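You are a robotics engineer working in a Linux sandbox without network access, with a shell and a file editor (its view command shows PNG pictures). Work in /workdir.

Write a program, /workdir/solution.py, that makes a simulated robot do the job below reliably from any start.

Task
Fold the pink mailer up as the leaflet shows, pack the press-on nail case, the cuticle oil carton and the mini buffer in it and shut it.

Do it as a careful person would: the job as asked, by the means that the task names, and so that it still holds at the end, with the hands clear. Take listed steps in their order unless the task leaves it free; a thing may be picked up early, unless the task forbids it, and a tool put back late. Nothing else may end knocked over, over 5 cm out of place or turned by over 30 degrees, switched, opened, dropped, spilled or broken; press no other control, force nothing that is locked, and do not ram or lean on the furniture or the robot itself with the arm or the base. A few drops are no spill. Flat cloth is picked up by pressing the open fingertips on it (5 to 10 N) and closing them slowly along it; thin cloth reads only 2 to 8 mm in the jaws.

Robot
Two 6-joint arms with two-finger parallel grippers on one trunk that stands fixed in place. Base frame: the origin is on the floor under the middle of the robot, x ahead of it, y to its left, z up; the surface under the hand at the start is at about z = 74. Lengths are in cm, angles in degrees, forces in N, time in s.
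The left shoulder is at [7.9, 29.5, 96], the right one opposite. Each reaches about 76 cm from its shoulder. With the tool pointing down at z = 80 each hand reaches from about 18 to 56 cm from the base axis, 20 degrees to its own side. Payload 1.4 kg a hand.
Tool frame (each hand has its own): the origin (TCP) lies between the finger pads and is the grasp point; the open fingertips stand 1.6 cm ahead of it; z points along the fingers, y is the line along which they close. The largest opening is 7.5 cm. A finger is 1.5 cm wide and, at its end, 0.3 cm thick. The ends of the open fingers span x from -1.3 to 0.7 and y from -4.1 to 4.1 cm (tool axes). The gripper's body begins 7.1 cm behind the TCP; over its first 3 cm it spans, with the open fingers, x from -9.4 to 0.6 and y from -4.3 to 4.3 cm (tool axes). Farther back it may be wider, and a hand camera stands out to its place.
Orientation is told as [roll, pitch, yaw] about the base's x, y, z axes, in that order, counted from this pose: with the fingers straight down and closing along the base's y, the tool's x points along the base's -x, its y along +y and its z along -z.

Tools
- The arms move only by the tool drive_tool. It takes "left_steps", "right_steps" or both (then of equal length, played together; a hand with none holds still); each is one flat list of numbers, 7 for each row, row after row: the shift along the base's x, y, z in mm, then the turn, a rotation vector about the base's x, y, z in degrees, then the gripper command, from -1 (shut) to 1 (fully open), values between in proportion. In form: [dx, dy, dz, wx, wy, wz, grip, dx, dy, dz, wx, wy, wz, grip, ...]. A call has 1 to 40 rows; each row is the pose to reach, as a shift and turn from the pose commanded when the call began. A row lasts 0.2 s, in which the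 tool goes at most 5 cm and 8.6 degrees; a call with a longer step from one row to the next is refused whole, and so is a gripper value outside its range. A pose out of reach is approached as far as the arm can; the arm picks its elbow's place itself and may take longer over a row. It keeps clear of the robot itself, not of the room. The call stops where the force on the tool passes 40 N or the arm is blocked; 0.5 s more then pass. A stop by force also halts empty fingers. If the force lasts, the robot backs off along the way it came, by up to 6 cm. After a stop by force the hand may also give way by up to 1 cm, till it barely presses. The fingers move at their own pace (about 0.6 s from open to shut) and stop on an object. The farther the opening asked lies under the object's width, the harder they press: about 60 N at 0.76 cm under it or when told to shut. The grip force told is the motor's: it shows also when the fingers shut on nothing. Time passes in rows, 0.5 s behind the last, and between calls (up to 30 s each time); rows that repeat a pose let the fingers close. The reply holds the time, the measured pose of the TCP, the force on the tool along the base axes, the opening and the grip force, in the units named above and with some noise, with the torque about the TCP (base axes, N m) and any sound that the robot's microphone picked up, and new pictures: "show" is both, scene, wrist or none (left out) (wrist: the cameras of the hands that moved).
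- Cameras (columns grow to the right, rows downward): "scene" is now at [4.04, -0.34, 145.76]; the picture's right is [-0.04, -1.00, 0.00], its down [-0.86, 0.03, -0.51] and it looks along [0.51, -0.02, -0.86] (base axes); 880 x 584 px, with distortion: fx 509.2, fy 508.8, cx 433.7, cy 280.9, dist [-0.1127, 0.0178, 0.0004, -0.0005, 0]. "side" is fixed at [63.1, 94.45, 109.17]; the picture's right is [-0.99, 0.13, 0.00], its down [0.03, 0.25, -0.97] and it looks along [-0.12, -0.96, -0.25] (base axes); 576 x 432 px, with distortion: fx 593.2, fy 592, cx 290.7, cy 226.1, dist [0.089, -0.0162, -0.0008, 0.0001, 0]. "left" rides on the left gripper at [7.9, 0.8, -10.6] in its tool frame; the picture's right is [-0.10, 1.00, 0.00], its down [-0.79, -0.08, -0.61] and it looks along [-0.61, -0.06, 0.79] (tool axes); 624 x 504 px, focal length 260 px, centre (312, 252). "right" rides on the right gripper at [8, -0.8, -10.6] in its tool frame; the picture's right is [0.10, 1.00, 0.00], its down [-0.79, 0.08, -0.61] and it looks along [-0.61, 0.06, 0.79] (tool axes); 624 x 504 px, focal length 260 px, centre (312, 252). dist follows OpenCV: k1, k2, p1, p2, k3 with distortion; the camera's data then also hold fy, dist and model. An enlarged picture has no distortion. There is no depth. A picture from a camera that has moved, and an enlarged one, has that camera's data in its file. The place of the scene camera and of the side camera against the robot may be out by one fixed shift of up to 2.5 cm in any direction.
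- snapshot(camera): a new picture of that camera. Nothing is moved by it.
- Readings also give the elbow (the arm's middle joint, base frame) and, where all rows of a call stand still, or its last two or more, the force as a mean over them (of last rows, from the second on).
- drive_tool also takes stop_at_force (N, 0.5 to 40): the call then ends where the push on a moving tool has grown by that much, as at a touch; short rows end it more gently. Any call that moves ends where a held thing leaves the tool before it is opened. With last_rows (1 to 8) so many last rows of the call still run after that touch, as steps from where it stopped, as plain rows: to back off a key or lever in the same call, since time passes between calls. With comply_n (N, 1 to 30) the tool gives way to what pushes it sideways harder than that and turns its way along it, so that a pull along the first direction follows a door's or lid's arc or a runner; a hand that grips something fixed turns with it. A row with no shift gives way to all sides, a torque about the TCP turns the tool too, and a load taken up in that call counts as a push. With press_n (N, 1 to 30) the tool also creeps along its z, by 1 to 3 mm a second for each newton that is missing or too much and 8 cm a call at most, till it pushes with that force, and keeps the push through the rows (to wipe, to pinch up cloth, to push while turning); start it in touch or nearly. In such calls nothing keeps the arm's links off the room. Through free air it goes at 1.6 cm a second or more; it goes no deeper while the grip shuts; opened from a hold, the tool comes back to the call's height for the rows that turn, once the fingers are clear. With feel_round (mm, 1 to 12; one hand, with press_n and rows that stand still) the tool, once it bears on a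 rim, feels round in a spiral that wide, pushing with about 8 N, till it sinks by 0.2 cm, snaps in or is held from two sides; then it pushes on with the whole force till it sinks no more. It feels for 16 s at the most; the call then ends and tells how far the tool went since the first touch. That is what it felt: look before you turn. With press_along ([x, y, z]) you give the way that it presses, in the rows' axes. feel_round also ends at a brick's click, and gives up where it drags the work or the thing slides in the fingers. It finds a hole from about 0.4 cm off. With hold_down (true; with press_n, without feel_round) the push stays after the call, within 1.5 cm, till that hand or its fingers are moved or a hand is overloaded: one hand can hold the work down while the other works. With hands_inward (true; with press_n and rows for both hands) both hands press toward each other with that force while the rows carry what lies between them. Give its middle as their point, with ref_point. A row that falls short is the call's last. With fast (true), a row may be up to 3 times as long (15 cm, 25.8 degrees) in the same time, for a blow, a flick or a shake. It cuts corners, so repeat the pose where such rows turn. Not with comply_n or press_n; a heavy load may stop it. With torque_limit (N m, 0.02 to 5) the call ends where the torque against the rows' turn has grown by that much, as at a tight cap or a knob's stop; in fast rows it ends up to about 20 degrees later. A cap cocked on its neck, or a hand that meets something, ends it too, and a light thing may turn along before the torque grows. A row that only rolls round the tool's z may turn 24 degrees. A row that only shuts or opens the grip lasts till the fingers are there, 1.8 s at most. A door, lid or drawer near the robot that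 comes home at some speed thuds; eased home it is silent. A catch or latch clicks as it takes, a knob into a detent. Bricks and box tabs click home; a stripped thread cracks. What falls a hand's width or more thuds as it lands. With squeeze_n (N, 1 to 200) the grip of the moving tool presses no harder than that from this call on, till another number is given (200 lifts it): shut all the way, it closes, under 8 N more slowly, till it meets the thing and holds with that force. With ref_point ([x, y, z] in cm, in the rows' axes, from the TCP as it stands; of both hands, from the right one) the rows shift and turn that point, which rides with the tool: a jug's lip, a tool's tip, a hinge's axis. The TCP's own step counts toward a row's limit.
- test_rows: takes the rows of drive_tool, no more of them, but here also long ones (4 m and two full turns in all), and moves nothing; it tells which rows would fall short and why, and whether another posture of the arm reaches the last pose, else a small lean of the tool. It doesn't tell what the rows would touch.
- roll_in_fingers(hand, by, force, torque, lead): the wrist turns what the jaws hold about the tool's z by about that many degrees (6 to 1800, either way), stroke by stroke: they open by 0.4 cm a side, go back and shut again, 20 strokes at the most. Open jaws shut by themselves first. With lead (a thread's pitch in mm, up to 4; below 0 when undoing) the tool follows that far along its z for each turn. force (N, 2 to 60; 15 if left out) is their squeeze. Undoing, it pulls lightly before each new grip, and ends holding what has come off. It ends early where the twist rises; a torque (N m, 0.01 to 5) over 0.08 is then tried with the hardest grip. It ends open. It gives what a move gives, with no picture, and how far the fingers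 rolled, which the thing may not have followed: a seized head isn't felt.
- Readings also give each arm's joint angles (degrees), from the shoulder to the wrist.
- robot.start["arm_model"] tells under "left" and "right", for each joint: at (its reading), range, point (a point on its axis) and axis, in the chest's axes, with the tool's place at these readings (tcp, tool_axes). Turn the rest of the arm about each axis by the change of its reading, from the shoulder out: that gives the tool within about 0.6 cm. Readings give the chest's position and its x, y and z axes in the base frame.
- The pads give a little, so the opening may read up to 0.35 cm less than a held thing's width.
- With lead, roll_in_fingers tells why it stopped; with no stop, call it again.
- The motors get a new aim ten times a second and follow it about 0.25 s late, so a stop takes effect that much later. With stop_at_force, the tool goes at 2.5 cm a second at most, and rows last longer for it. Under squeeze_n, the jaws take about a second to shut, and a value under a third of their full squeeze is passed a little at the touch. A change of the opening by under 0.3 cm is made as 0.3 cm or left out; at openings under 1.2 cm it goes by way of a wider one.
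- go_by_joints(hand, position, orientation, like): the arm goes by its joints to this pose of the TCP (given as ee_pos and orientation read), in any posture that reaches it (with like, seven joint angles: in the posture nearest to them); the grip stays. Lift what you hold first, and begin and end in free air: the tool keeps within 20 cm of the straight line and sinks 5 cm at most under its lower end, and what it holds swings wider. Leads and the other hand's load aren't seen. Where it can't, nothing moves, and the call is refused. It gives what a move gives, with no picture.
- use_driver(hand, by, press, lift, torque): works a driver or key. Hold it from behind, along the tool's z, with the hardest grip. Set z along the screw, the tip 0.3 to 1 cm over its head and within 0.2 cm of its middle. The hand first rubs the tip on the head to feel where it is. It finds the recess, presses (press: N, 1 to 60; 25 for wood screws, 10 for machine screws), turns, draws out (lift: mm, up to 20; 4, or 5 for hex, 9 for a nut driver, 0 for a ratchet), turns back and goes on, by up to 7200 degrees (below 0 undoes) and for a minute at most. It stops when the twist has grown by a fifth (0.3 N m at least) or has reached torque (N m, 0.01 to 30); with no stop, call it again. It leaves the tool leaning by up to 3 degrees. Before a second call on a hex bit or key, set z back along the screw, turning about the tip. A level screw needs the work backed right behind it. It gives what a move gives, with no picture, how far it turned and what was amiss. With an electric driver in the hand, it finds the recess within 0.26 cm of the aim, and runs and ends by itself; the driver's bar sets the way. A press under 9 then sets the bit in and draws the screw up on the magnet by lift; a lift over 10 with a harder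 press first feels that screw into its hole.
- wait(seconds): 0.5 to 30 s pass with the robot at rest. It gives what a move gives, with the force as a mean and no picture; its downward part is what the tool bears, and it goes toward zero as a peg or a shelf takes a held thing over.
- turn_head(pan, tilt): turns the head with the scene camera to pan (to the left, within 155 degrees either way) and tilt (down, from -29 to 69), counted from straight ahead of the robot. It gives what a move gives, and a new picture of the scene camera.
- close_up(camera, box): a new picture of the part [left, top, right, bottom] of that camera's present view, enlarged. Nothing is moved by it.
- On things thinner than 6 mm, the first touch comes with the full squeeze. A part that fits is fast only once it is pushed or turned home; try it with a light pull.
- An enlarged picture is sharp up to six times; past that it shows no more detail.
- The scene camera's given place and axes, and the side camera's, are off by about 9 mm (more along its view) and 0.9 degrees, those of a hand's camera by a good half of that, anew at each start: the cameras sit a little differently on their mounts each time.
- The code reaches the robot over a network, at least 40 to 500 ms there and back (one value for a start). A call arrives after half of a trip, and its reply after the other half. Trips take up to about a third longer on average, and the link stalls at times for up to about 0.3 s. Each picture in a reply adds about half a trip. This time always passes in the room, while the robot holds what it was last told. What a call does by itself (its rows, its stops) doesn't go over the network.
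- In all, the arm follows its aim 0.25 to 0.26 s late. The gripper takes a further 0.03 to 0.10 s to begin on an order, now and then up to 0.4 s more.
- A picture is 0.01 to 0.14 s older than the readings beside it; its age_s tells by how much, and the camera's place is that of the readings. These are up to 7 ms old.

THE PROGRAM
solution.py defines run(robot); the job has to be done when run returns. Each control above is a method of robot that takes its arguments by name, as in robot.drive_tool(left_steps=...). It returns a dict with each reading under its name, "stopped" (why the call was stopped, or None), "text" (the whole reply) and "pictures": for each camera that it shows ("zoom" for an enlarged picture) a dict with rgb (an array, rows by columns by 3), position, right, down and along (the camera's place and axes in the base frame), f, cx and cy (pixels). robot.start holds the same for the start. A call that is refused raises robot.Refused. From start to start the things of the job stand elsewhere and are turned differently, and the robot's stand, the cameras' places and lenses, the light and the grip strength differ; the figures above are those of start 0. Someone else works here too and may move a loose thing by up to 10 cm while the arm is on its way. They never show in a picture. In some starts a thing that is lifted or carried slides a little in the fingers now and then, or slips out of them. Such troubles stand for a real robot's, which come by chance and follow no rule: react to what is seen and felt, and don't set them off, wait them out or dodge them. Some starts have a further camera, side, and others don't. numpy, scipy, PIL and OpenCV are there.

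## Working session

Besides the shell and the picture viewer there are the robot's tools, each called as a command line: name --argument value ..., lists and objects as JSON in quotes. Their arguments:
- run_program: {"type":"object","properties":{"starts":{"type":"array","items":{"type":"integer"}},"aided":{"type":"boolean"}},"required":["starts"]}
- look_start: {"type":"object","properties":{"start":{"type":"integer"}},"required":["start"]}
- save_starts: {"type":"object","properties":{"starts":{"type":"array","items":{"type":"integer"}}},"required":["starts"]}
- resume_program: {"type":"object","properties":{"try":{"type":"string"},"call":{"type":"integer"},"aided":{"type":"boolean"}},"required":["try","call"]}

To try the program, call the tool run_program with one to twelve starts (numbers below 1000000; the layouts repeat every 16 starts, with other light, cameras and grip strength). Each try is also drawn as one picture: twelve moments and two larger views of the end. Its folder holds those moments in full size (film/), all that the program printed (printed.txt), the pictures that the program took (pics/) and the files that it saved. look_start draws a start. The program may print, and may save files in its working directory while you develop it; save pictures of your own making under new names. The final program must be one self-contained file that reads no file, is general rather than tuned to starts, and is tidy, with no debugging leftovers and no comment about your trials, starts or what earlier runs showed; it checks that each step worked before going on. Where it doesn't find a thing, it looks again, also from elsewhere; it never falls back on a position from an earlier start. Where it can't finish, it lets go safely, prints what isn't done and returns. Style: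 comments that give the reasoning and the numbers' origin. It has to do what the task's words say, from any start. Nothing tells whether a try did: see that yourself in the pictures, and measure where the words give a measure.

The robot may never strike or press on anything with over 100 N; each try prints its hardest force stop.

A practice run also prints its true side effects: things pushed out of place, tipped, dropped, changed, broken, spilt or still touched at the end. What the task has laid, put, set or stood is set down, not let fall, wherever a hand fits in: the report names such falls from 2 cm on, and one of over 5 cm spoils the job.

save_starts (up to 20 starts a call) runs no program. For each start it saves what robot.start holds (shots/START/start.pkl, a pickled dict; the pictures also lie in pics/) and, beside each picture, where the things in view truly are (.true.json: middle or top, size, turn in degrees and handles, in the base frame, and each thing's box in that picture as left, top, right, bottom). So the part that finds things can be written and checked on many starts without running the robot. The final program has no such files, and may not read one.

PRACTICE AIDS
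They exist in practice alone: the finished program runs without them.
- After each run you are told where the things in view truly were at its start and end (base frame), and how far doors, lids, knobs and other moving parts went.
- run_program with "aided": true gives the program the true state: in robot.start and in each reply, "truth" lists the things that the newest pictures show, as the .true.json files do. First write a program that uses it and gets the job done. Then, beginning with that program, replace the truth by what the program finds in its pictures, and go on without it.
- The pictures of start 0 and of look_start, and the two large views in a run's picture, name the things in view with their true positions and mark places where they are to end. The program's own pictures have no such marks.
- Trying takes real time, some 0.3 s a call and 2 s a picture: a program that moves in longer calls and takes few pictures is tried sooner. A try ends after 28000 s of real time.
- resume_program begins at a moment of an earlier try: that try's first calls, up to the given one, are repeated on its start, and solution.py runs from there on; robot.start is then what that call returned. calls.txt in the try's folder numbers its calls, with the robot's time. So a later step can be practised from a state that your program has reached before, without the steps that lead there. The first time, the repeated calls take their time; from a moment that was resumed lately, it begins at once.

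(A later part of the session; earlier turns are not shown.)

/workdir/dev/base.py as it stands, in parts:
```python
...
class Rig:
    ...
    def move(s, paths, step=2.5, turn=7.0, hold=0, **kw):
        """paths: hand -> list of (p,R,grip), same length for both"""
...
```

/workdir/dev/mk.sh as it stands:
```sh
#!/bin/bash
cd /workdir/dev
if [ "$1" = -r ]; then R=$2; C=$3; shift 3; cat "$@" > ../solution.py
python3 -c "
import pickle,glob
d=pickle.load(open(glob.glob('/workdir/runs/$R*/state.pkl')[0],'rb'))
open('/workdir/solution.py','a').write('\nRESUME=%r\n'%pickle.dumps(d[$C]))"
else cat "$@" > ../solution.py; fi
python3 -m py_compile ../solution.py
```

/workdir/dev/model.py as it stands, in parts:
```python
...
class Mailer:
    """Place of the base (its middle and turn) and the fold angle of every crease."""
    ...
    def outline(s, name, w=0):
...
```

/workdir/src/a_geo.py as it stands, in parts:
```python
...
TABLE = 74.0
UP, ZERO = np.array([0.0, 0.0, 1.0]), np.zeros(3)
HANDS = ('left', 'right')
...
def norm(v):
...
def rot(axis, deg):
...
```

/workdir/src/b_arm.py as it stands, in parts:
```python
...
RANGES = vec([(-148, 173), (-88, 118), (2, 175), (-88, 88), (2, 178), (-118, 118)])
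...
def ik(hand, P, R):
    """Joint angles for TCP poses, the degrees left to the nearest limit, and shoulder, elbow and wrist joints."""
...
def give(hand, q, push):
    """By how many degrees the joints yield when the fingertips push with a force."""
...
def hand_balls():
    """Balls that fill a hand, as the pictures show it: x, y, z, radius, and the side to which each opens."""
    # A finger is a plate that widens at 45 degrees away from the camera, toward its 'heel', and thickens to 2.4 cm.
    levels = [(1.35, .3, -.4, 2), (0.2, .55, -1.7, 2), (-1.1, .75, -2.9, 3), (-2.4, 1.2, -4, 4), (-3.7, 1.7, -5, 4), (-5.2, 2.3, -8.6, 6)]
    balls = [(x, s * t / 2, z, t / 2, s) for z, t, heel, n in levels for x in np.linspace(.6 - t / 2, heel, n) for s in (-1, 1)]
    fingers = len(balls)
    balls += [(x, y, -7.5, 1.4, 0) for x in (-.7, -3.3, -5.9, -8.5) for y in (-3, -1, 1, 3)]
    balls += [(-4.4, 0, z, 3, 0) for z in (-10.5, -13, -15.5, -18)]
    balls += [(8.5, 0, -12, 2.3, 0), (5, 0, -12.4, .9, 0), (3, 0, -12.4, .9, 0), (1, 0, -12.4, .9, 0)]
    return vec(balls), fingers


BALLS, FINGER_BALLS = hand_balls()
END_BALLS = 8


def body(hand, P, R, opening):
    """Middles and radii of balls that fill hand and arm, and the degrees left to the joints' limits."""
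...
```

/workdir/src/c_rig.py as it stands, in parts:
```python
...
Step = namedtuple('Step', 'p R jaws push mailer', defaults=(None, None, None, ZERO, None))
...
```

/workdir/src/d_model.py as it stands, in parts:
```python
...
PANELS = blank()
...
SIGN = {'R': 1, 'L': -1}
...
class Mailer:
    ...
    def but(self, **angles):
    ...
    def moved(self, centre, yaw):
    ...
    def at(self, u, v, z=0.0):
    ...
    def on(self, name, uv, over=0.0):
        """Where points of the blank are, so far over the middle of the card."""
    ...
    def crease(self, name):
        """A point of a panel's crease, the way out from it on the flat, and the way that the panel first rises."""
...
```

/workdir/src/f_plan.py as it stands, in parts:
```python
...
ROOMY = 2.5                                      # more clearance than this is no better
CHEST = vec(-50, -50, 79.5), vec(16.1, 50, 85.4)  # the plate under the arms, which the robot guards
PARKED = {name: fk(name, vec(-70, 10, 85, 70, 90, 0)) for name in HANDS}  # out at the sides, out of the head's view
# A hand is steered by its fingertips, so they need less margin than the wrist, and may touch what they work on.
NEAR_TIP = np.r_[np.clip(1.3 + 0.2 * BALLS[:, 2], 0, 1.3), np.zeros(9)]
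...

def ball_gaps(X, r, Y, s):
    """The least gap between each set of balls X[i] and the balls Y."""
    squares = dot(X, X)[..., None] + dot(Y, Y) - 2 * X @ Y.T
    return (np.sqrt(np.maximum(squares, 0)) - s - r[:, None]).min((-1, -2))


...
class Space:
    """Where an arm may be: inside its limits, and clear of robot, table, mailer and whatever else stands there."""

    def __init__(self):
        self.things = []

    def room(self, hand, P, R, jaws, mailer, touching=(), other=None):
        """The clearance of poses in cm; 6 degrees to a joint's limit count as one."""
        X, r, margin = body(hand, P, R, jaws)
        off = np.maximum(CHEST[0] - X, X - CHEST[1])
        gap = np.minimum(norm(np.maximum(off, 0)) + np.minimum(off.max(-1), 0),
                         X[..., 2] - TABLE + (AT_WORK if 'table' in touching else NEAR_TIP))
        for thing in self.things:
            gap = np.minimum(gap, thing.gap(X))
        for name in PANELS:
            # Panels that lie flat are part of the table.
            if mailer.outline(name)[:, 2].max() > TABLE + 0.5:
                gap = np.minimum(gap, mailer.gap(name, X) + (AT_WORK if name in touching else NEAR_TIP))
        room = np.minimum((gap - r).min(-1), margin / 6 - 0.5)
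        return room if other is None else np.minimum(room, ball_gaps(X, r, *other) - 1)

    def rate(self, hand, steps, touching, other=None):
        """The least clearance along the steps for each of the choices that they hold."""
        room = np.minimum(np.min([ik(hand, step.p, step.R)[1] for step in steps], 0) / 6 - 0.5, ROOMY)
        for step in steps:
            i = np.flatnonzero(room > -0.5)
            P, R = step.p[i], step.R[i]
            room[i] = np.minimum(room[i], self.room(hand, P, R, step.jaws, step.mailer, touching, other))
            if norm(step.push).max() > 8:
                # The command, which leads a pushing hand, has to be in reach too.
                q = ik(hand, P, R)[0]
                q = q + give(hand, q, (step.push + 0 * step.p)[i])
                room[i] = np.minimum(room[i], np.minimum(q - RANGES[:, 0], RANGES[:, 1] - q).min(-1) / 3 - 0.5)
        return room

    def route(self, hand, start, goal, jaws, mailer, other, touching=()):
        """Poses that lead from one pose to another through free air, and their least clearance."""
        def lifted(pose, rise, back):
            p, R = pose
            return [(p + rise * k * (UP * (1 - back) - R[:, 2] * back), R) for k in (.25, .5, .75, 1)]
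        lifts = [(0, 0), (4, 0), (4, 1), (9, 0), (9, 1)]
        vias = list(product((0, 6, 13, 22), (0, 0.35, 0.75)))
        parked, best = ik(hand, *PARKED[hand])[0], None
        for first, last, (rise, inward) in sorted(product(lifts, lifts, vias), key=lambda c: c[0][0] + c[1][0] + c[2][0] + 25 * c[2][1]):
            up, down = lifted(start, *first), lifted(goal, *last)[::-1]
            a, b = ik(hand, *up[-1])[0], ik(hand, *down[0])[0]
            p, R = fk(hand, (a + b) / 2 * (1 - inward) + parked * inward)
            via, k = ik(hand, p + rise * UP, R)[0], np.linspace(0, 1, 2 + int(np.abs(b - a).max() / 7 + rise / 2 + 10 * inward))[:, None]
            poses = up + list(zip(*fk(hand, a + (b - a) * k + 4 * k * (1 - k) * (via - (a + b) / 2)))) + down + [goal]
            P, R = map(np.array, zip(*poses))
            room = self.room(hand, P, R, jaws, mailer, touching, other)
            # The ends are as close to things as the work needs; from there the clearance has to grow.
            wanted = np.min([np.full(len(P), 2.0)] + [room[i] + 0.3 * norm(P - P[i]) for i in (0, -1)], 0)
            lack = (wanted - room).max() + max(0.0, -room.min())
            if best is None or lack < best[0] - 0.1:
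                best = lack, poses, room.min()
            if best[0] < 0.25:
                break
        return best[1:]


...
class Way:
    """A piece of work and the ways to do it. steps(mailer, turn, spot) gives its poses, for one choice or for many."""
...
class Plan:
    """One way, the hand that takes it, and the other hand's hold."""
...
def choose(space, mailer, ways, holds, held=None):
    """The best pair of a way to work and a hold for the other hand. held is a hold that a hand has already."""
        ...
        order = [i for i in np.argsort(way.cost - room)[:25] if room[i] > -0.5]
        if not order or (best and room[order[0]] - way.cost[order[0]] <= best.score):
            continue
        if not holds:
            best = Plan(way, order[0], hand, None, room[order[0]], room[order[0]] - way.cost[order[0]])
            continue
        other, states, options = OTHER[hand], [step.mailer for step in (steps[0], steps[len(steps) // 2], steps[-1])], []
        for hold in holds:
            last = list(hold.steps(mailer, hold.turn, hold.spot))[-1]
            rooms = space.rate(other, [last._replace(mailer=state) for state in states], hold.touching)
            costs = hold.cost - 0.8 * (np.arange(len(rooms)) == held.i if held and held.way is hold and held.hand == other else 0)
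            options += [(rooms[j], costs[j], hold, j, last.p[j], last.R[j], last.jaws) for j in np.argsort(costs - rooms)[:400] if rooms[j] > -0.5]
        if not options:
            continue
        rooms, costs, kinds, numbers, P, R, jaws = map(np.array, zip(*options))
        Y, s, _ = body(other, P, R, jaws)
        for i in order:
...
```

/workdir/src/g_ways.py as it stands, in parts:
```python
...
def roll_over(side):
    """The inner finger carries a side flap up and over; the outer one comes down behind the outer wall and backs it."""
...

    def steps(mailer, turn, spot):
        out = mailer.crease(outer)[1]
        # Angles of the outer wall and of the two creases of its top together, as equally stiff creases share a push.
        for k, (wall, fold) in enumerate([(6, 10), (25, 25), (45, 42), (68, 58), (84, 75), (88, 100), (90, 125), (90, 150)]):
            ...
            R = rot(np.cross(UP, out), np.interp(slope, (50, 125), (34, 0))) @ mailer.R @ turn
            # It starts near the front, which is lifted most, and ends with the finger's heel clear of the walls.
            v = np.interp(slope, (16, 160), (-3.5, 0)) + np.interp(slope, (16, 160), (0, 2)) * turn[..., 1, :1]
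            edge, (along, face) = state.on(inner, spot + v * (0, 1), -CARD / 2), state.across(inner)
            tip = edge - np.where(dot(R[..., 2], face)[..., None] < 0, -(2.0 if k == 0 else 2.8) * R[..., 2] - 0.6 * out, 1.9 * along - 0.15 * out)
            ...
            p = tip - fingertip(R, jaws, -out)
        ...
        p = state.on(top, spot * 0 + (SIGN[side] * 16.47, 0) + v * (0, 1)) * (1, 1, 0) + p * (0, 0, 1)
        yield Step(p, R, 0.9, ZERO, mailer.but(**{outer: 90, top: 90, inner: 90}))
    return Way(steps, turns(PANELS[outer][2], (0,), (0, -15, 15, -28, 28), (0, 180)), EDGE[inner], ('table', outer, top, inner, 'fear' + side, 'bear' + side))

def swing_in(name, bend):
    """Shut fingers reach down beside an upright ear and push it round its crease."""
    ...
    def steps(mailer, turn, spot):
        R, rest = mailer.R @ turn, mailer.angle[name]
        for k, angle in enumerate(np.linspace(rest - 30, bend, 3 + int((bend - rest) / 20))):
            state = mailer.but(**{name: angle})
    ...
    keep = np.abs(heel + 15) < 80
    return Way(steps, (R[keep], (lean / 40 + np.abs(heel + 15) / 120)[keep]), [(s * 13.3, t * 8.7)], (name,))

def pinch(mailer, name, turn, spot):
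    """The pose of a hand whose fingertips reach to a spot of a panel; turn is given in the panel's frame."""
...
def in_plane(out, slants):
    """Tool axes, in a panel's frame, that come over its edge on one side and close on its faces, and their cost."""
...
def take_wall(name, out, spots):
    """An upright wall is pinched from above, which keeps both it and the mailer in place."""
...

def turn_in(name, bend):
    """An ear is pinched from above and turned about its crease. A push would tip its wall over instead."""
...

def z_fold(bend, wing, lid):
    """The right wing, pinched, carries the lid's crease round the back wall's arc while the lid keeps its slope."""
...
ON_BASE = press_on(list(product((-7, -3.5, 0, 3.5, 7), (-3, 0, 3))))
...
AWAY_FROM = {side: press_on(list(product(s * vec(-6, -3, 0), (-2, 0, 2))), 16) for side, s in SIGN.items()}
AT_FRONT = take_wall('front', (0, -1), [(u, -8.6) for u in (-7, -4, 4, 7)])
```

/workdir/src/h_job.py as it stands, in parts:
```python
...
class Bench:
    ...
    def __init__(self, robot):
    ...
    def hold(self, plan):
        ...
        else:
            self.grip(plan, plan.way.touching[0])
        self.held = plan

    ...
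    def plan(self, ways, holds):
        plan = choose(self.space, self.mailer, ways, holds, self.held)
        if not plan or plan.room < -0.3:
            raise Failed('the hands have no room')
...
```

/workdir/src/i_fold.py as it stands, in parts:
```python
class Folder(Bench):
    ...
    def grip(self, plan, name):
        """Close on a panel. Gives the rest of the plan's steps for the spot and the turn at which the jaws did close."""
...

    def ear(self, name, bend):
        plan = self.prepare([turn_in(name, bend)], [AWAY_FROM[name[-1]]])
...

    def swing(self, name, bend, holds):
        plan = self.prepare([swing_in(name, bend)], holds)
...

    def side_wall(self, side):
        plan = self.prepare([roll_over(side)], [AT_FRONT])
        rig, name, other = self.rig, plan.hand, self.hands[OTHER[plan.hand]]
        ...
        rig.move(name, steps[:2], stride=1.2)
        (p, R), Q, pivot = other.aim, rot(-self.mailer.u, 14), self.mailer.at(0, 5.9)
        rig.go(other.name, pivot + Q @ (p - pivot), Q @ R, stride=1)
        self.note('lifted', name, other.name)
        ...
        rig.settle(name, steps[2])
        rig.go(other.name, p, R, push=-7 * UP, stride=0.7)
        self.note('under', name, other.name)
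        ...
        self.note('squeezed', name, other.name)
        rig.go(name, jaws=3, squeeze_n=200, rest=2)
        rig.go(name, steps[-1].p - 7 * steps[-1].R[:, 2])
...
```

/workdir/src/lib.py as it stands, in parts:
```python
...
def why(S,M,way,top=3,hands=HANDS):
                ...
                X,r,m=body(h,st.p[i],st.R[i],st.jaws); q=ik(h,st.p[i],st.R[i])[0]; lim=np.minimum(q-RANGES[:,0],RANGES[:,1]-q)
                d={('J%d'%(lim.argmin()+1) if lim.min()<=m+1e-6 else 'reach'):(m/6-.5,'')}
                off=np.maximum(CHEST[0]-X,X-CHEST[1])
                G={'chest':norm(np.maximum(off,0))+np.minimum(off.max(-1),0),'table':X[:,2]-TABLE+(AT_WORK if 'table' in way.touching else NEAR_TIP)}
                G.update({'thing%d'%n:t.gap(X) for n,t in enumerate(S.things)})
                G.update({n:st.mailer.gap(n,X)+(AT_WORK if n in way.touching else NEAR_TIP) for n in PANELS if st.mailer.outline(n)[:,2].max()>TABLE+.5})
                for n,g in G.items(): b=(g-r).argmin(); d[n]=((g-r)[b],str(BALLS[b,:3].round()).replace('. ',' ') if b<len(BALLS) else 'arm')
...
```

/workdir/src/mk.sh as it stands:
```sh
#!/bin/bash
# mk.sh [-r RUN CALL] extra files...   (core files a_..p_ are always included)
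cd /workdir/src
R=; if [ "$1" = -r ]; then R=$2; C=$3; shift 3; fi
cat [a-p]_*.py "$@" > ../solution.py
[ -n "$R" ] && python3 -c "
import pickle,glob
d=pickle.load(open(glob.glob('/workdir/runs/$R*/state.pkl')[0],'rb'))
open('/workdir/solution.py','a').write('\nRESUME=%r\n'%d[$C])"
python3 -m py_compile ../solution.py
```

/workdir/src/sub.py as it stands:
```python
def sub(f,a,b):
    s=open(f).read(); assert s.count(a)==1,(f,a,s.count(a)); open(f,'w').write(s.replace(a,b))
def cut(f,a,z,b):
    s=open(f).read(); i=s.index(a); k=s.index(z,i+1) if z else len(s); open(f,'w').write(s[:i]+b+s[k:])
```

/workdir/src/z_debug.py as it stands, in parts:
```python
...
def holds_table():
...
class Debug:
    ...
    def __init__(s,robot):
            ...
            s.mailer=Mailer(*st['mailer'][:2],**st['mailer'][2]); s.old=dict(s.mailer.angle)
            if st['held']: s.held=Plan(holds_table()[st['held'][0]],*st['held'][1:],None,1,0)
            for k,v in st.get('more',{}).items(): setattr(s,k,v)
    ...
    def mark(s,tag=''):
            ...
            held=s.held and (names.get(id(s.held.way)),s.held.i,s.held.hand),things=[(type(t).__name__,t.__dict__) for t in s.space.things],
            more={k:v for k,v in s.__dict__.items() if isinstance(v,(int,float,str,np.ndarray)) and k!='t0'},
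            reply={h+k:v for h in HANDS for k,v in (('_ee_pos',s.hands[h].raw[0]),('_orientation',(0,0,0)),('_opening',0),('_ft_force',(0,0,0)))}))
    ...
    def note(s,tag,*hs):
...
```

View /workdir/runs/074_start3/film.png

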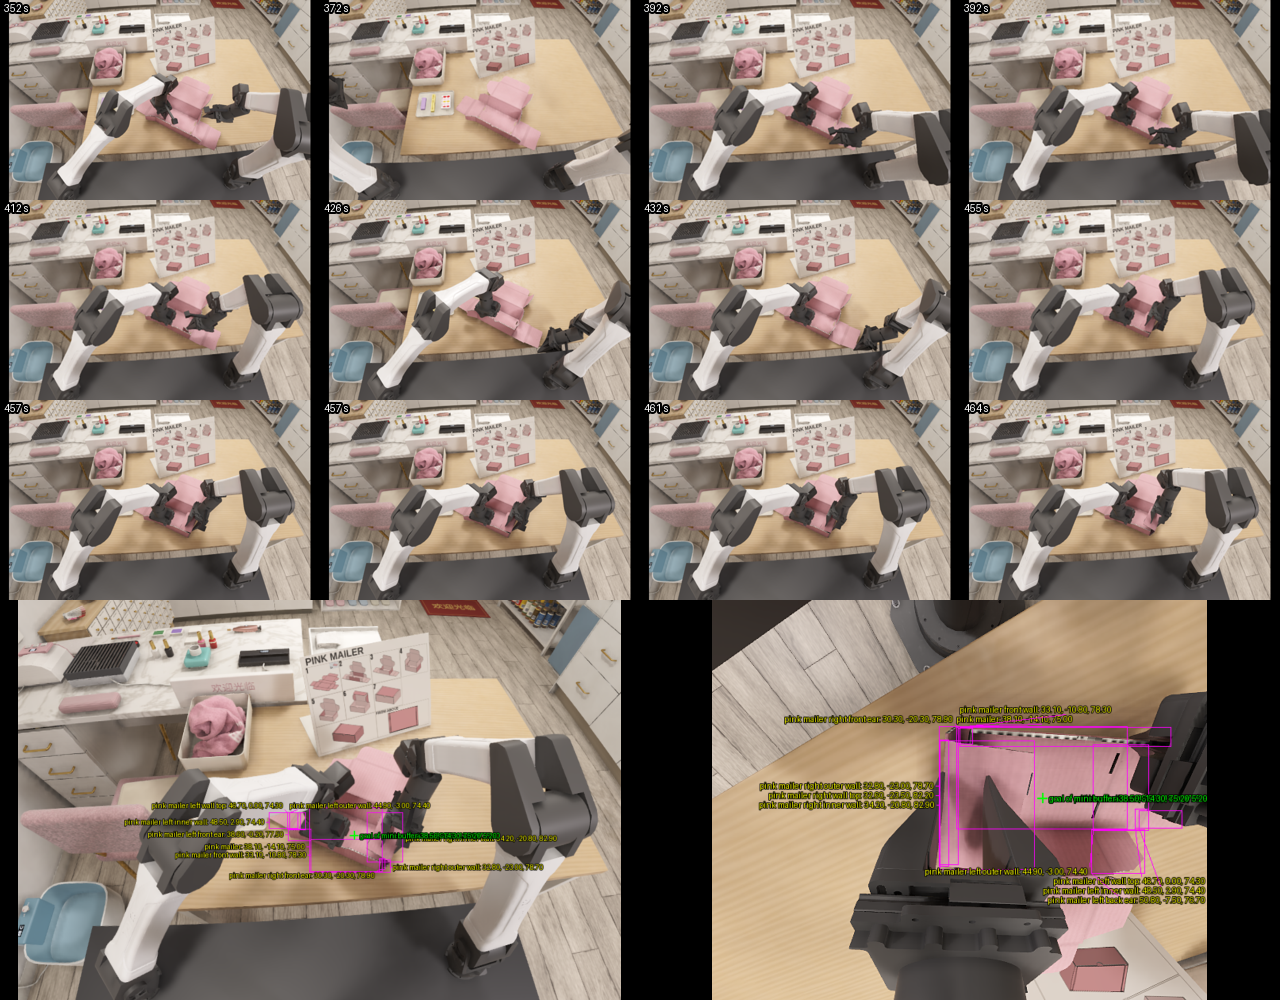

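```bash
cd /workdir; ls runs/074_start3/pics | grep png | tr '\n' ' '; python3 dev/mont.py 3 500 $(ls runs/074_start3/pics/*right.png | tail -7 | head -6)
```

```text
283_right.png 285_right.png 288_scene.png 293_scene.png 295_right.png 297_right.png 299_right.png 301_right.png 303_right.png 305_right.png 307_right.png 309_right.png 311_right.png 313_right.png 315_right.png 317_right.png 320_right.png 322_scene.png 324_scene.png 327_right.png 
```

View /workdir/v/m.png

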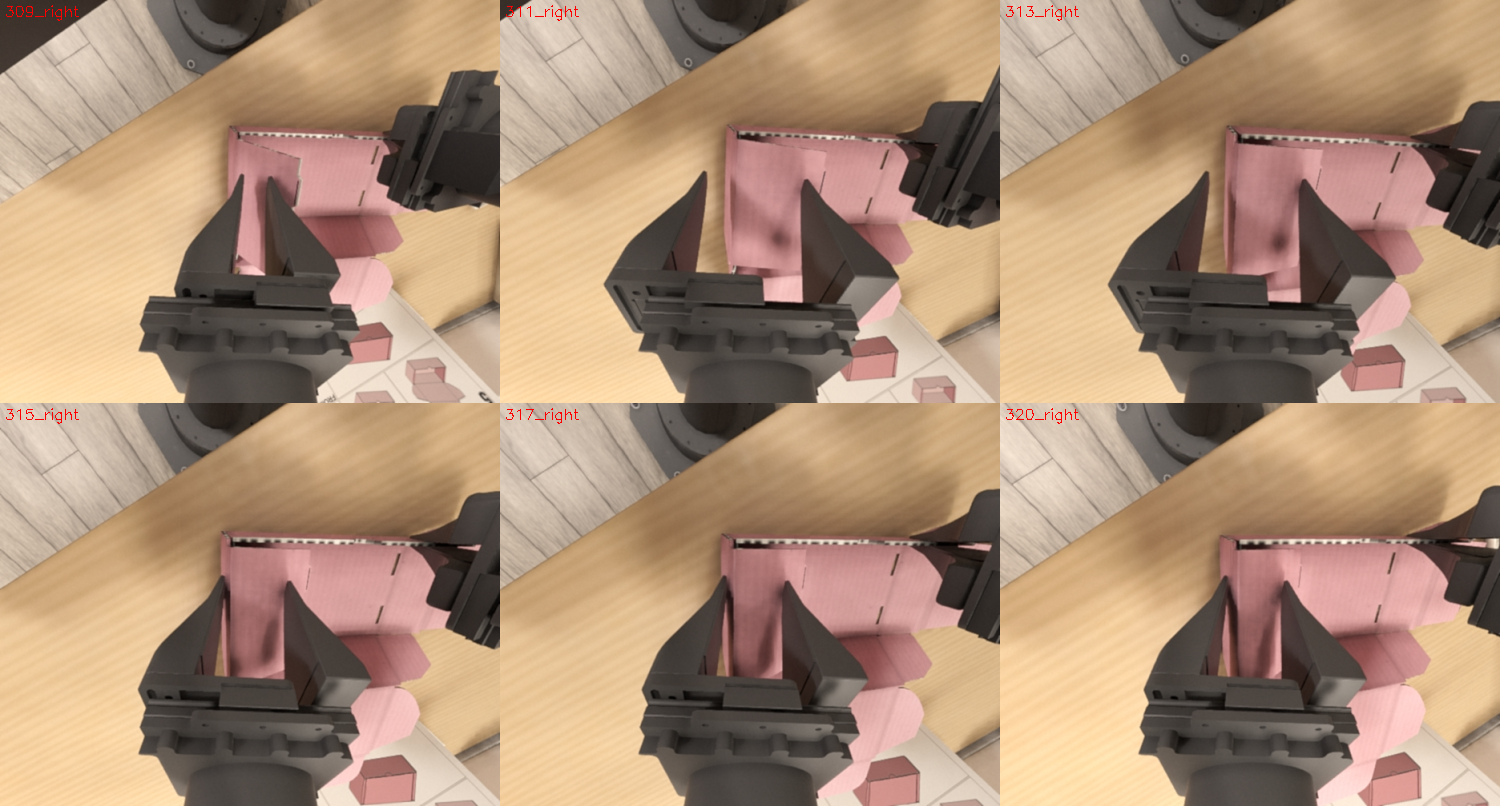

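```bash
cd /workdir/src
python3 - <<'E'
from sub import *
cut('g_ways.py','def turn_in(','def z_fold(','''def take_ear(side):
    """A back ear is pinched and drawn down onto the base, which sets the back wall upright and holds the mailer."""
    name = 'bear' + side

    def steps(mailer, turn, spot):
        p, R = pinch(mailer, name, turn, spot)
        yield Step(p - 5 * R[..., 2], R, 2.6, ZERO, mailer)
        yield Step(p, R, 2.6, ZERO, mailer)
        for k in (0, 0.5, 1):
            state = mailer.but(**{n: (1 - k) * mailer.angle[n] + k * 90 for n in ('back', name)})
            yield Step(*pinch(state, name, turn, spot), 0, -10 * k * UP, state)
    return Way(steps, in_plane((0, 1), (0, -12, 12, -24, 24, -36, 36)), [(SIGN[side] * 13, 8.3)], (name, 'fear' + side))


''')
sub('g_ways.py',"np.linspace(rest - 30, bend","np.linspace(rest - 18, bend")
sub('g_ways.py',"[(s * 13.3, t * 8.7)], (name,))","[(s * 13.5, t * 8.9)], (name,))")
sub('g_ways.py',"        out = mailer.crease(outer)[1]\n","        out, mailer = mailer.crease(outer)[1], mailer.but(back=90)\n")
sub('g_ways.py',"""            # It starts near the front, which is lifted most, and ends with the finger's heel clear of the walls.
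            v = np.interp(slope, (16, 160), (-3.5, 0)) + np.interp(slope, (16, 160), (0, 2)) * turn[..., 1, :1]
""","""            # It ends off the middle, so that the finger's heel is clear of the walls.
            v = np.interp(slope, (16, 160), (0, 2)) * turn[..., 1, :1]
""")
sub('g_ways.py',"'fear' + side, 'bear' + side))","'fear' + side, 'bear' + side))")
sub('g_ways.py',"yield Step(p, R, 0.9, ZERO, mailer.but","yield Step(p, R, 2, ZERO, mailer.but")
sub('f_plan.py',"""            last = list(hold.steps(mailer, hold.turn, hold.spot))[-1]
            rooms = space.rate(other, [last._replace(mailer=state) for state in states], hold.touching)""","""            first, second, *_, last = hold.steps(mailer, hold.turn, hold.spot)
            rooms = space.rate(other, [first, second] + [last._replace(mailer=state) for state in states], hold.touching)""")
sub('h_job.py',"            self.grip(plan, plan.way.touching[0])\n","""            steps = self.grip(plan, plan.way.touching[0])
            self.rig.move(plan.hand, steps, stride=0.8)
            self.mailer = steps[-1].mailer
            self.note('held', plan.hand)
""")
cut('i_fold.py','    def ear(','    def swing(','')
sub('i_fold.py',"def side_wall(self, side):","def side_wall(self, side, holds):")
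sub('i_fold.py',"[roll_over(side)], [AT_FRONT]","[roll_over(side)], holds")
sub('i_fold.py',"rot(-self.mailer.u, 14), self.mailer.at(0, 5.9)","rot(-SIGN[side] * self.mailer.v, 8), self.mailer.at(-SIGN[side] * 9.82, 0)")
sub('i_fold.py',"Q @ R, stride=1)","Q @ R, push=-5 * UP, stride=1)")
sub('i_fold.py',"push=-7 * UP","push=-10 * UP")
sub('i_fold.py',"jaws=3, squeeze_n=200","jaws=6.5, squeeze_n=200")
sub('z_debug.py',"if st['held']: s.held=Plan(holds_table()[st['held'][0]],*st['held'][1:],None,1,0)","if st['held']: s.held=Plan(holds_table().get(st['held'][0]) or take_wall('front',(0,1),[(0,0)]),*st['held'][1:],None,1,0)")
E
cat > t.py <<'E'
from lib import *
S=Space()
M=Mailer((37,-14.1),-125,front=89,back=57,lid=-57,wingR=65,fearR=82,fearL=-17,bearR=81)
why(S,M,swing_in('bearL',140),2)
M=M.but(fearL=80,bearL=80)
for a,b in ('LR','RL'):
    why(S,M,take_ear(b),2)
    p=choose(S,M,[roll_over(a)],[take_ear(b)]); print(a,p and (p.hand,p.room))
E
cat > x1.py <<'E'
class Job(Debug,Folder): pass
def run(robot):
    j=Job(robot)
    j.swing('fearL',150,[AT_FRONT]); j.mark('fearL')
    j.swing('bearL',140,[AWAY_FROM['L']]); j.mark('bearL')
    j.TRACE=True; j.side_wall('L',[take_ear('R')]); j.mark('sideL')
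E
python3 t.py; ./mk.sh -r 073 246 z_debug.py x1.py
```

```text
   l 97 z [ 0.3  0.3 -0.9] x [0.8 0.4 0.4] [-13.5   8.9] J6 -1.8@10 reach -1.0@0 bearL -0.2@1[-2  1 -5.]
   l 55 z [-0.   0.4 -0.9] x [0.9 0.5 0.2] [-13.5   8.9] J6 -2.3@10 table -1.4@1[-0  0  1.] bearL -1.4@1[-3  3 -8.]
   r 18 z [-0.2  0.  -1. ] x [ 1.   0.  -0.2] [-13.5   8.9] wingL 0.4@1[-0 -1 -4.] bearL 0.7@1[-0  1 -4.] back 1.8@1[-1  1 -5.]
   r 10 z [-0.   0.2 -1. ] x [ 0.5 -0.8 -0.2] [-13.5   8.9] reach 0.4@0 wingL 0.5@1[-2 -1 -4.] bearL 0.7@1[-0  1 -4.]
   l 10 z [-0.1  0.  -1. ] x [-0.1  1.   0.1] [13.   8.3] reach -8.9@0 J6 -5.8@4 front -1.0@4[-5 -1 -5.]
   l 6 z [-0.1 -0.2 -1. ] x [-0.1  1.  -0.2] [13.   8.3] reach -15.7@0 J6 -5.6@4 front -0.3@4[-5 -1 -5.]
   r 11 z [-0.1  0.  -1. ] x [ 0.1 -1.  -0.1] [13.   8.3] wingR 0.8@2[-9 -1 -5.] fearR 1.7@4[-0 -1 -4.] bearR 2.3@3[-0 -1 -4.]
   r 7 z [-0.1 -0.2 -1. ] x [ 0.1 -1.   0.2] [13.   8.3] wingR -1.0@4[-9 -1 -5.] back 2.0@2[-4 -1 -2.] lid 2.1@4[-4  1 -2.]
L ('left', np.float64(0.9264881783265375))
   l 12 z [ 0.1  0.  -1. ] x [-0.1 -1.  -0.1] [-13.    8.3] reach -8.6@0 fearL 1.7@4[-0  1 -4.] bearL 2.3@3[-0 -1 -4.]
   l 9 z [ 0.1 -0.2 -1. ] x [ 0.2  1.  -0.1] [-13.    8.3] J6 -10.4@1 front -0.3@4[-5  1 -5.] fearL -0.1@4[-3 -1 -4.]
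   r 12 z [ 0.1  0.  -1. ] x [-0.1 -1.  -0.1] [-13.    8.3] J4 1.4@0 fearL 1.7@4[-0  1 -4.] bearL 2.3@3[-0 -1 -4.]
   r 9 z [ 0.1 -0.2 -1. ] x [ 0.2  1.  -0.1] [-13.    8.3] front -0.3@4[-5  1 -5.] fearL -0.1@4[-3 -1 -4.] J4 1.1@0
R None
```

resume_program --try "073_start3" --call 246 --aided true

```text
start 3: the program crashed; ended at 507 s after 48 calls; force stops 0; side effects: nail mailer is still touched; picture: runs/075_start3/film.png
truly, at the start (base frame, cm): pink mailer middle [39.0, -27.4, 74.1], turned -127.0 degrees; press-on nail case middle [49.9, 13.0, 75.2], turned -179.0 degrees; pink mailer inside top [39.3, -27.7, 74.3], turned -127.0 degrees; cuticle oil carton middle [49.8, 20.2, 75.2], turned -179.0 degrees; mini buffer middle [49.7, 25.8, 75.2], turned -179.0 degrees; pink mailer left front ear middle [39.2, -12.4, 74.1], turned to -0.0 degrees (shut 90.0, open 0.0); pink mailer front wall middle [31.8, -21.9, 74.1], turned to 0.0 degrees (shut 90.0, open 0.0); pink mailer left outer wall middle [46.8, -17.1, 74.1], turned to -0.0 degrees (shut 90.0, open 0.0); pink mailer left wall top middle [49.0, -14.3, 74.1], turned to 0.0 degrees (shut 90.0, open 0.0); pink mailer right front ear middle [24.5, -31.6, 74.1], turned to -0.0 degrees (shut 90.0, open 0.0); pink mailer left inner wall middle [51.0, -11.6, 74.1], turned to 0.0 degrees (shut 90.0, open 0.0); pink mailer right outer wall middle [31.1, -37.8, 74.1], turned to -0.0 degrees (shut 90.0, open 0.0); pink mailer left back ear middle [53.4, -23.2, 74.1], turned to 0.0 degrees (shut 90.0, open 0.0); pink mailer back wall middle [46.2, -32.9, 74.1], turned to -0.0 degrees (shut 90.0, open 0.0); pink mailer right wall top middle [29.0, -40.5, 74.1], turned to 0.0 degrees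 (shut 90.0, open 0.0); pink mailer right inner wall middle [26.9, -43.3, 74.1], turned to 0.0 degrees (shut 90.0, open 0.0)
truly, at the end (base frame, cm): pink mailer middle [37.5, -13.7, 74.1], turned -126.0 degrees; press-on nail case middle [49.9, 13.0, 75.2], turned -179.0 degrees; pink mailer inside top [37.8, -14.0, 74.3], turned -126.0 degrees; cuticle oil carton middle [49.8, 20.2, 75.2], turned -179.0 degrees; mini buffer middle [49.7, 25.8, 75.2], turned -179.0 degrees; pink mailer right back ear middle [35.8, -25.1, 78.1], turned to 76.3 degrees (shut 90.0, open 0.0); pink mailer right front ear middle [28.9, -19.8, 77.2], turned to 79.4 degrees (shut 90.0, open 0.0); pink mailer right outer wall middle [29.8, -24.2, 74.1], turned to 0.0 degrees (shut 90.0, open 0.0); pink mailer back wall middle [43.6, -18.2, 76.8], turned to 57.7 degrees (shut 90.0, open 0.0); pink mailer front wall middle [32.8, -10.2, 77.3], turned to 89.7 degrees (shut 90.0, open 0.0); pink mailer right wall top middle [27.8, -27.0, 74.2], turned to 0.9 degrees (shut 90.0, open 0.0); pink mailer right inner wall middle [25.7, -29.8, 74.2], turned to 0.5 degrees (shut 90.0, open 0.0); pink mailer right lid wing middle [43.9, -30.5, 81.7], turned to 65.0 degrees (shut 90.0, open 0.0); pink mailer lid middle [49.6, -22.6, 79.6], turned to -56.8 degrees (shut 90.0, open 0.0); pink mailer left front ear middle [40.5, -4.2, 77.2], turned to 90.9 degrees (shut 90.0, open 0.0); pink mailer left back ear middle [50.8, -8.4, 76.7], turned to -1.0 degrees (shut 90.0, open 0.0)
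truly, parts that move: pink mailer left front ear turns from 90 (shut) to 0 (open) degrees: -0 at the start, -17.4 to 169.6 on the way, 90.9 at the end; pink mailer front wall turns from 90 (shut) to 0 (open) degrees: 0 at the start, 0 to 90.6 on the way, 89.7 at the end; pink mailer left outer wall turns from 90 (shut) to 0 (open) degrees: -0 at the start, -0 to 0.8 on the way, 0.6 at the end; pink mailer left wall top turns from 90 (shut) to 0 (open) degrees: 0 at the start, 0 to 0 on the way, 0 at the end; pink mailer right front ear turns from 90 (shut) to 0 (open) degrees: -0 at the start, -0 to 81.9 on the way, 79.4 at the end; pink mailer left inner wall turns from 90 (shut) to 0 (open) degrees: 0 at the start, 0 to 0 on the way, -0 at the end; pink mailer right outer wall turns from 90 (shut) to 0 (open) degrees: -0 at the start, -0 to 0.1 on the way, 0 at the end; pink mailer left back ear turns from 90 (shut) to 0 (open) degrees: 0 at the start, -1 to 0 on the way, -1 at the end
  246 PLAN room 1.4 left spot[-13.5  -8.9] z[ 0.1  0.1 -1. ] x[ 0.5 -0.9 -0.1] | hold right spot[ 7.  -8.6] z[-0.3  0.  -1. ] x[ 1.   0.  -0.3]
  258 pinched [ 37.  -14.3]-124  r[ 6.6 -5.8  2.9] o0.23 F[-3.  4.  0.]
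  260 held [ 37.6 -14. ]-124 TILT 1  r[ 6.6 -5.9  3.1] o0.23 F[ 5. -1.  0.]
  263 look l q0.87 fix[ 0.  -0.3 -0. ][-0. -3. -3.] fearL~-13 front~87 [ 37.5 -14. ]-125 TILT 1 
    T1 l0.6 F2,-9,2
    fe2/-2 T1 l0.7 F1,-10,1
    fe39/21 T1 l0.1 F1,-10,2
    fe57/41 T1 l-0.1 F-0,-12,2
    fe76/59 T1 l0.1 F-2,-13,1
    fe113/97 T1 l-0.1 F-3,-13,2
    fe131/135 T1 l-0.5 F-1,7,-1
    fe150/152 T1 l-0.1 F-3,12,-2
    fe150/170 T1 l0.2 F-1,13,-3
  283 swung [ 37.5 -14.1]-125 TILT 1 fearL=170 l[-6.7 -3.8  2.5] o0.0 F[-1. 13. -3.]
  285 look l q0.88 fix[-0.2 -0.5 -0.2][ 0. -3. -3.] fearL~92 front~91 [ 37.5 -14.1]-125 TILT 1 fearL=91
== MARK 285 fearL (145s)
  285 PLAN room -0.2 right spot[-13.5   8.9] z[-0.2  0.  -1. ] x[ 1.   0.  -0.2] | hold left spot[6. 2.] z[-0.   0.4 -0.9] x[-1.  0.  0.]
  294 route right room -0.9
Traceback (most recent call last):
  File "solution.py", line 1340, in run
    j.swing('bearL',140,[AWAY_FROM['L']]); j.mark('bearL')
    ~~~~~~~^^^^^^^^^^^^^^^^^^^^^^^^^^^^^^
  File "solution.py", line 1222, in swing
    plan = self.prepare([swing_in(name, bend)], holds)
  File "solution.py", line 1091, in prepare
    self.approach(plan)
    ~~~~~~~~~~~~~^^^^^^
  File "solution.py", line 1039, in approach
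    self.travel(plan.hand, step.p, step.R, WIDE if len(self.hands[plan.hand].mounts) < 3 else step.jaws)
    ~~~~~~~~~~~^^^^^^^^^^^^^^^^^^^^^^^^^^^^^^^^^^^^^^^^^^^^^^^^^^^^^^^^^^^^^^^^^^^^^^^^^^^^^^^^^^^^^^^^^
  File "solution.py", line 1330, in travel
    return super().travel(name,p,R,jaws,touching)
           ~~~~~~~~~~~~~~^^^^^^^^^^^^^^^^^^^^^^^^
  File "solution.py", line 1029, in travel
    raise Failed(f'the {name} hand found no free way')
<run_path>.Failed: the right hand found no free way
```

```bash
cd /workdir/src; python3 - <<'E'
from sub import *
sub('h_job.py',"self.rig.move(plan.hand, steps, stride=0.8)","self.rig.move(plan.hand, steps[1:], stride=0.8)")
sub('z_debug.py',"and k!='t0'}","and k not in ('t0','TRACE')}")
E
cat > x1.py <<'E'
class Job(Debug,Folder): pass
def run(robot):
    j=Job(robot); j.TRACE=False
    j.swing('bearL',140,[AT_FRONT,ON_BASE]); j.mark('bearL')
    j.TRACE=True; j.side_wall('L',[take_ear('R')]); j.mark('sideL')
E
./mk.sh -r 075 285 z_debug.py x1.py
```

```text
(no output)
```

resume_program --try "075_start3" --call 285 --aided true

```text
start 3: the program crashed; ended at 516 s after 14 calls; force stops 0; side effects: nail mailer front is still touched; nail mailer left front ear is still touched; picture: runs/076_start3/film.png
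truly, at the start (base frame, cm): pink mailer middle [39.0, -27.4, 74.1], turned -127.0 degrees; press-on nail case middle [49.9, 13.0, 75.2], turned -179.0 degrees; pink mailer inside top [39.3, -27.7, 74.3], turned -127.0 degrees; cuticle oil carton middle [49.8, 20.2, 75.2], turned -179.0 degrees; mini buffer middle [49.7, 25.8, 75.2], turned -179.0 degrees; pink mailer left front ear middle [39.2, -12.4, 74.1], turned to -0.0 degrees (shut 90.0, open 0.0); pink mailer front wall middle [31.8, -21.9, 74.1], turned to 0.0 degrees (shut 90.0, open 0.0); pink mailer left outer wall middle [46.8, -17.1, 74.1], turned to -0.0 degrees (shut 90.0, open 0.0); pink mailer left wall top middle [49.0, -14.3, 74.1], turned to 0.0 degrees (shut 90.0, open 0.0); pink mailer right front ear middle [24.5, -31.6, 74.1], turned to -0.0 degrees (shut 90.0, open 0.0); pink mailer left inner wall middle [51.0, -11.6, 74.1], turned to 0.0 degrees (shut 90.0, open 0.0); pink mailer right outer wall middle [31.1, -37.8, 74.1], turned to -0.0 degrees (shut 90.0, open 0.0); pink mailer left back ear middle [53.4, -23.2, 74.1], turned to 0.0 degrees (shut 90.0, open 0.0); pink mailer back wall middle [46.2, -32.9, 74.1], turned to -0.0 degrees (shut 90.0, open 0.0); pink mailer right wall top middle [29.0, -40.5, 74.1], turned to 0.0 degrees (shut 90.0, open 0.0); pink mailer right inner wall middle [26.9, -43.3, 74.1], turned to 0.0 degrees (shut 90.0, open 0.0)
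truly, at the end (base frame, cm): pink mailer middle [41.3, -15.6, 74.2], turned -110.0 degrees; press-on nail case middle [49.9, 13.0, 75.2], turned -179.0 degrees; pink mailer inside top [41.7, -15.8, 74.3], turned -110.0 degrees; cuticle oil carton middle [49.8, 20.2, 75.2], turned -179.0 degrees; mini buffer middle [49.7, 25.8, 75.2], turned -179.0 degrees; pink mailer left front ear middle [41.7, -5.4, 77.1], turned to 85.7 degrees (shut 90.0, open 0.0); pink mailer left lid wing middle [59.3, -10.5, 79.5], turned to 0.0 degrees (shut 90.0, open 0.0); pink mailer lid middle [55.4, -20.8, 79.5], turned to -56.9 degrees (shut 90.0, open 0.0); pink mailer front wall middle [35.9, -13.6, 77.3], turned to 92.3 degrees (shut 90.0, open 0.0); pink mailer back wall middle [48.5, -18.3, 76.8], turned to 57.6 degrees (shut 90.0, open 0.0); pink mailer left back ear middle [52.6, -6.9, 76.7], turned to -1.0 degrees (shut 90.0, open 0.0); pink mailer left outer wall middle [45.8, -3.4, 74.2], turned to 0.0 degrees (shut 90.0, open 0.0); pink mailer left wall top middle [47.1, -0.2, 74.2], turned to 0.0 degrees (shut 90.0, open 0.0); pink mailer tuck flap middle [63.4, -23.8, 79.6], turned to -0.0 degrees (shut 90.0, open 0.0); pink mailer left inner wall middle [48.2, 3.1, 74.2], turned to -0.0 degrees (shut 90.0, open 0.0); pink mailer right lid wing middle [52.1, -29.9, 81.7], turned to 65.0 degrees (shut 90.0, open 0.0)
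truly, parts that move: pink mailer left front ear turns from 90 (shut) to 0 (open) degrees: -0 at the start, -17.4 to 169.6 on the way, 85.7 at the end; pink mailer front wall turns from 90 (shut) to 0 (open) degrees: 0 at the start, 0 to 92.3 on the way, 92.3 at the end; pink mailer left outer wall turns from 90 (shut) to 0 (open) degrees: -0 at the start, -0 to 0.8 on the way, 0 at the end; pink mailer left wall top turns from 90 (shut) to 0 (open) degrees: 0 at the start, 0 to 0 on the way, 0 at the end; pink mailer right front ear turns from 90 (shut) to 0 (open) degrees: -0 at the start, -0 to 81.9 on the way, 81.8 at the end; pink mailer left inner wall turns from 90 (shut) to 0 (open) degrees: 0 at the start, 0 to 0 on the way, -0 at the end; pink mailer right outer wall turns from 90 (shut) to 0 (open) degrees: -0 at the start, -0 to -0 on the way, -0 at the end; pink mailer left back ear turns from 90 (shut) to 0 (open) degrees: 0 at the start, -1 to 0 on the way, -1 at the end
  285 PLAN room 0.2 right spot[-13.5   8.9] z[-0.2  0.  -1. ] x[ 0.8 -0.5 -0.2] | hold left spot[-7.  -8.6] z[ 0.3  0.  -1. ] x[ 1.  -0.   0.3]
  296 pinched [ 41.4 -15.6]-110 front=92 fearL=86 l[-6.9 -6.7  5.1] o0.84 F[-5. -4. 24.]
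  297 held [ 41.4 -15.6]-110  l[-6.9 -6.7  5.1] o0.84 F[-5. -4. 24.]
   >> 298 right hand out of reach, approached as far as the arm can: row 26 (row 26: joint 4 at its end (1 is at the shoulder); short by 0.9 cm and 1.0 degrees)
   >> 299 right hand out of reach, approached as far as the arm can: row 22 (row 22: joint 4 at its end (1 is at the shoulder); short by 1.2 cm and 1.0 degrees)
Traceback (most recent call last):
  File "solution.py", line 1339, in run
    j.swing('bearL',140,[AT_FRONT,ON_BASE]); j.mark('bearL')
    ~~~~~~~^^^^^^^^^^^^^^^^^^^^^^^^^^^^^^^^
  File "solution.py", line 1222, in swing
    plan = self.prepare([swing_in(name, bend)], holds)
  File "solution.py", line 1091, in prepare
    self.approach(plan)
    ~~~~~~~~~~~~~^^^^^^
  File "solution.py", line 1039, in approach
    self.travel(plan.hand, step.p, step.R, WIDE if len(self.hands[plan.hand].mounts) < 3 else step.jaws)
    ~~~~~~~~~~~^^^^^^^^^^^^^^^^^^^^^^^^^^^^^^^^^^^^^^^^^^^^^^^^^^^^^^^^^^^^^^^^^^^^^^^^^^^^^^^^^^^^^^^^^
  File "solution.py", line 1330, in travel
    return super().travel(name,p,R,jaws,touching)
           ~~~~~~~~~~~~~~^^^^^^^^^^^^^^^^^^^^^^^^
  File "solution.py", line 1029, in travel
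    raise Failed(f'the {name} hand found no free way')
<run_path>.Failed: the right hand found no free way
```

```bash
cd /workdir/src; python3 - <<'E'
from sub import *
cut('b_arm.py',"    # A finger is a plate","    fingers = len","""    # A finger is a plate that widens at 45 degrees away from the camera, toward its 'heel', and thickens to 2.4 cm.
    # Along its rim the balls lie so close that no card fits between them.
    plate = [(.4, 1.4), (.35, .6), (.25, -.35), (.15, -1.45), (0, -2.9), (-.4, -4.9),
             (-.45, 1.4), (-.95, .85), (-1.5, .2), (-2.15, -.55), (-2.85, -1.35), (-3.55, -2.3), (-4.6, -3.5), (-6.4, -4.7), (-8.6, -5.4),
             (-1.7, -2.4), (-2.6, -4.4)]
    radii = np.interp([-z for _, z in plate], (-1.6, 1.2, 5.5), (.18, .38, 1.2))
    balls = [(x, s * r, z, r, s) for (x, z), r in zip(plate, radii) for s in (-1, 1)]
""")
sub('b_arm.py',"END_BALLS = 8\n","")
cut('f_plan.py',"# A hand is steered","def ball_gaps","""# A hand is steered by its fingertips, so a gap counts for more there than at the wrist. They may touch what they work on.
WORTH = np.r_[np.interp(BALLS[:, 2], (-8, 1.6), (1, 3)), np.ones(9)]
AT_WORK = np.r_[np.where(BALLS[:, 2] > -3, 9, 0), np.zeros(9)]


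""")
cut('f_plan.py',"    def __init__(self):\n        self.things","    def rate(","""    def __init__(self):
        self.things = []
        self.skew = {name: np.eye(3) for name in HANDS}

    def reach(self, hand, P, R, push=ZERO):
        \"\"\"The room to the joints' limits, 5 degrees to the cm. It is the command, which leads a pushing hand, that must be in reach.\"\"\"
        q, margin, _ = ik(hand, P, self.skew[hand].T @ R)
        if push.any():
            q = q + give(hand, q, push + 0 * P)
            margin = np.minimum(margin, np.minimum(q - RANGES[:, 0], RANGES[:, 1] - q).min(-1) + 2)
        return (margin - 3) / 5

    def room(self, hand, P, R, jaws, mailer, touching=(), other=None):
        \"\"\"The clearance of poses in cm.\"\"\"
        X, r, _ = body(hand, P, R, jaws)
        gap = X[..., 2] - TABLE + AT_WORK * ('table' in touching)
        for name in PANELS:
            # Panels that lie flat are part of the table.
            if mailer.outline(name)[:, 2].max() > TABLE + 0.7:
                gap = np.minimum(gap, mailer.gap(name, X) + AT_WORK * (name in touching))
        off = np.maximum(CHEST[0] - X, X - CHEST[1])
        far = np.min([norm(np.maximum(off, 0)) + np.minimum(off.max(-1), 0)] + [thing.gap(X) for thing in self.things], 0)
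        room = np.minimum(np.minimum((gap - r) * WORTH, far - r).min(-1), self.reach(hand, P, R))
        return room if other is None else np.minimum(room, ball_gaps(X, r, *other) - 1)

""")
cut('f_plan.py',"        room = np.minimum(np.min([ik(","    def route(","""        room = np.minimum(np.min([self.reach(hand, step.p, step.R, step.push) for step in steps], 0), ROOMY)
        for step in steps:
            i = np.flatnonzero(room > -0.5)
            room[i] = np.minimum(room[i], self.room(hand, step.p[i], step.R[i], step.jaws, step.mailer, touching, other))
        return room

""")
sub('h_job.py',"        plan = choose(","        self.space.skew = {name: hand.turn for name, hand in self.hands.items()}\n        plan = choose(")
sub('h_job.py',"plan.room < -0.3","plan.room < 0")
sub('lib.py',"(AT_WORK if 'table' in way.touching else NEAR_TIP)","AT_WORK*('table' in way.touching)")
sub('lib.py',"st.mailer.gap(n,X)+(AT_WORK if n in way.touching else NEAR_TIP)","(st.mailer.gap(n,X)+AT_WORK*(n in way.touching)-r)*WORTH+r")
sub('lib.py',"(m/6-.5,'')","((m-3)/5,'')")
sub('g_ways.py',"[(s * 13.5, t * 8.9)], (name,))","[(s * 13.5, t * 8.9), (s * 14, t * 9.4)], (name,))")
E
cat > t.py <<'E'
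from lib import *
S=Space(); S.skew={'left':rot((0,-1,0),3),'right':rot((0,-1,0),6)}
M=Mailer((37.5,-14.1),-125,front=89,back=57,lid=-57,wingR=65,fearR=82,fearL=91,bearR=81)
why(S,M,swing_in('bearL',140),2)
for c,yaw in [((37.5,-14.1),-125),((37,-12),-105),((34,-12),-115),((32,-12),-125),((37,-12),-90),((34,-8),-100)]:
    M1=M.moved(c,yaw); out=[]
    for m,w,h in [(M1,swing_in('bearL',140),[AT_FRONT]),(M1,swing_in('bearL',140),[ON_BASE]),(M1.but(bearL=80),roll_over('L'),[take_ear('R')]),(M1.but(bearL=80),roll_over('R'),[take_ear('L')])]:
        p=choose(S,m,[w],h); out.append(f'{p.hand[0]} {p.room:.1f}' if p else '-')
    print(c,yaw,out)
E
python3 t.py
```

```text
   l 109 z [-0.   0.4 -0.9] x [1. 0. 0.] [-14.    9.4] bearL -1.3@1[-0  1 -5.] reach -1.0@0 wingL -0.5@0[0 0 1.]
   l 194 z [ 0.3  0.3 -0.9] x [0.8 0.4 0.4] [-13.5   8.9] J6 -2.1@10 reach -2.0@0 bearL -1.2@1[-3  1 -4.]
   r 37 z [-0.2  0.  -1. ] x [ 1.   0.  -0.2] [-14.    9.4] wingL 0.2@1[ 0 -1 -3.] table 1.5@1[ 0 -0  1.] reach 1.8@0
   r 15 z [-0.   0.2 -1. ] x [0.9 0.5 0.1] [-14.    9.4] wingL 0.2@0[0 0 1.] table 0.5@1[-0  0  1.] bearL 0.7@1[-0  1 -5.]
(37.5, -14.1) -125 ['r -0.5', 'r -1.7', 'l 1.3', '-']
(37, -12) -105 ['l 1.8', 'l 2.5', 'l 1.2', '-']
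(34, -12) -115 ['l 1.8', 'l 2.5', 'l 0.3', '-']
(32, -12) -125 ['l 0.2', 'l 2.0', '-', '-']
(37, -12) -90 ['l 2.5', 'l 2.5', 'l 1.3', 'r 2.5']
(34, -8) -100 ['l 2.0', 'l 2.5', 'l 1.3', '-']
```

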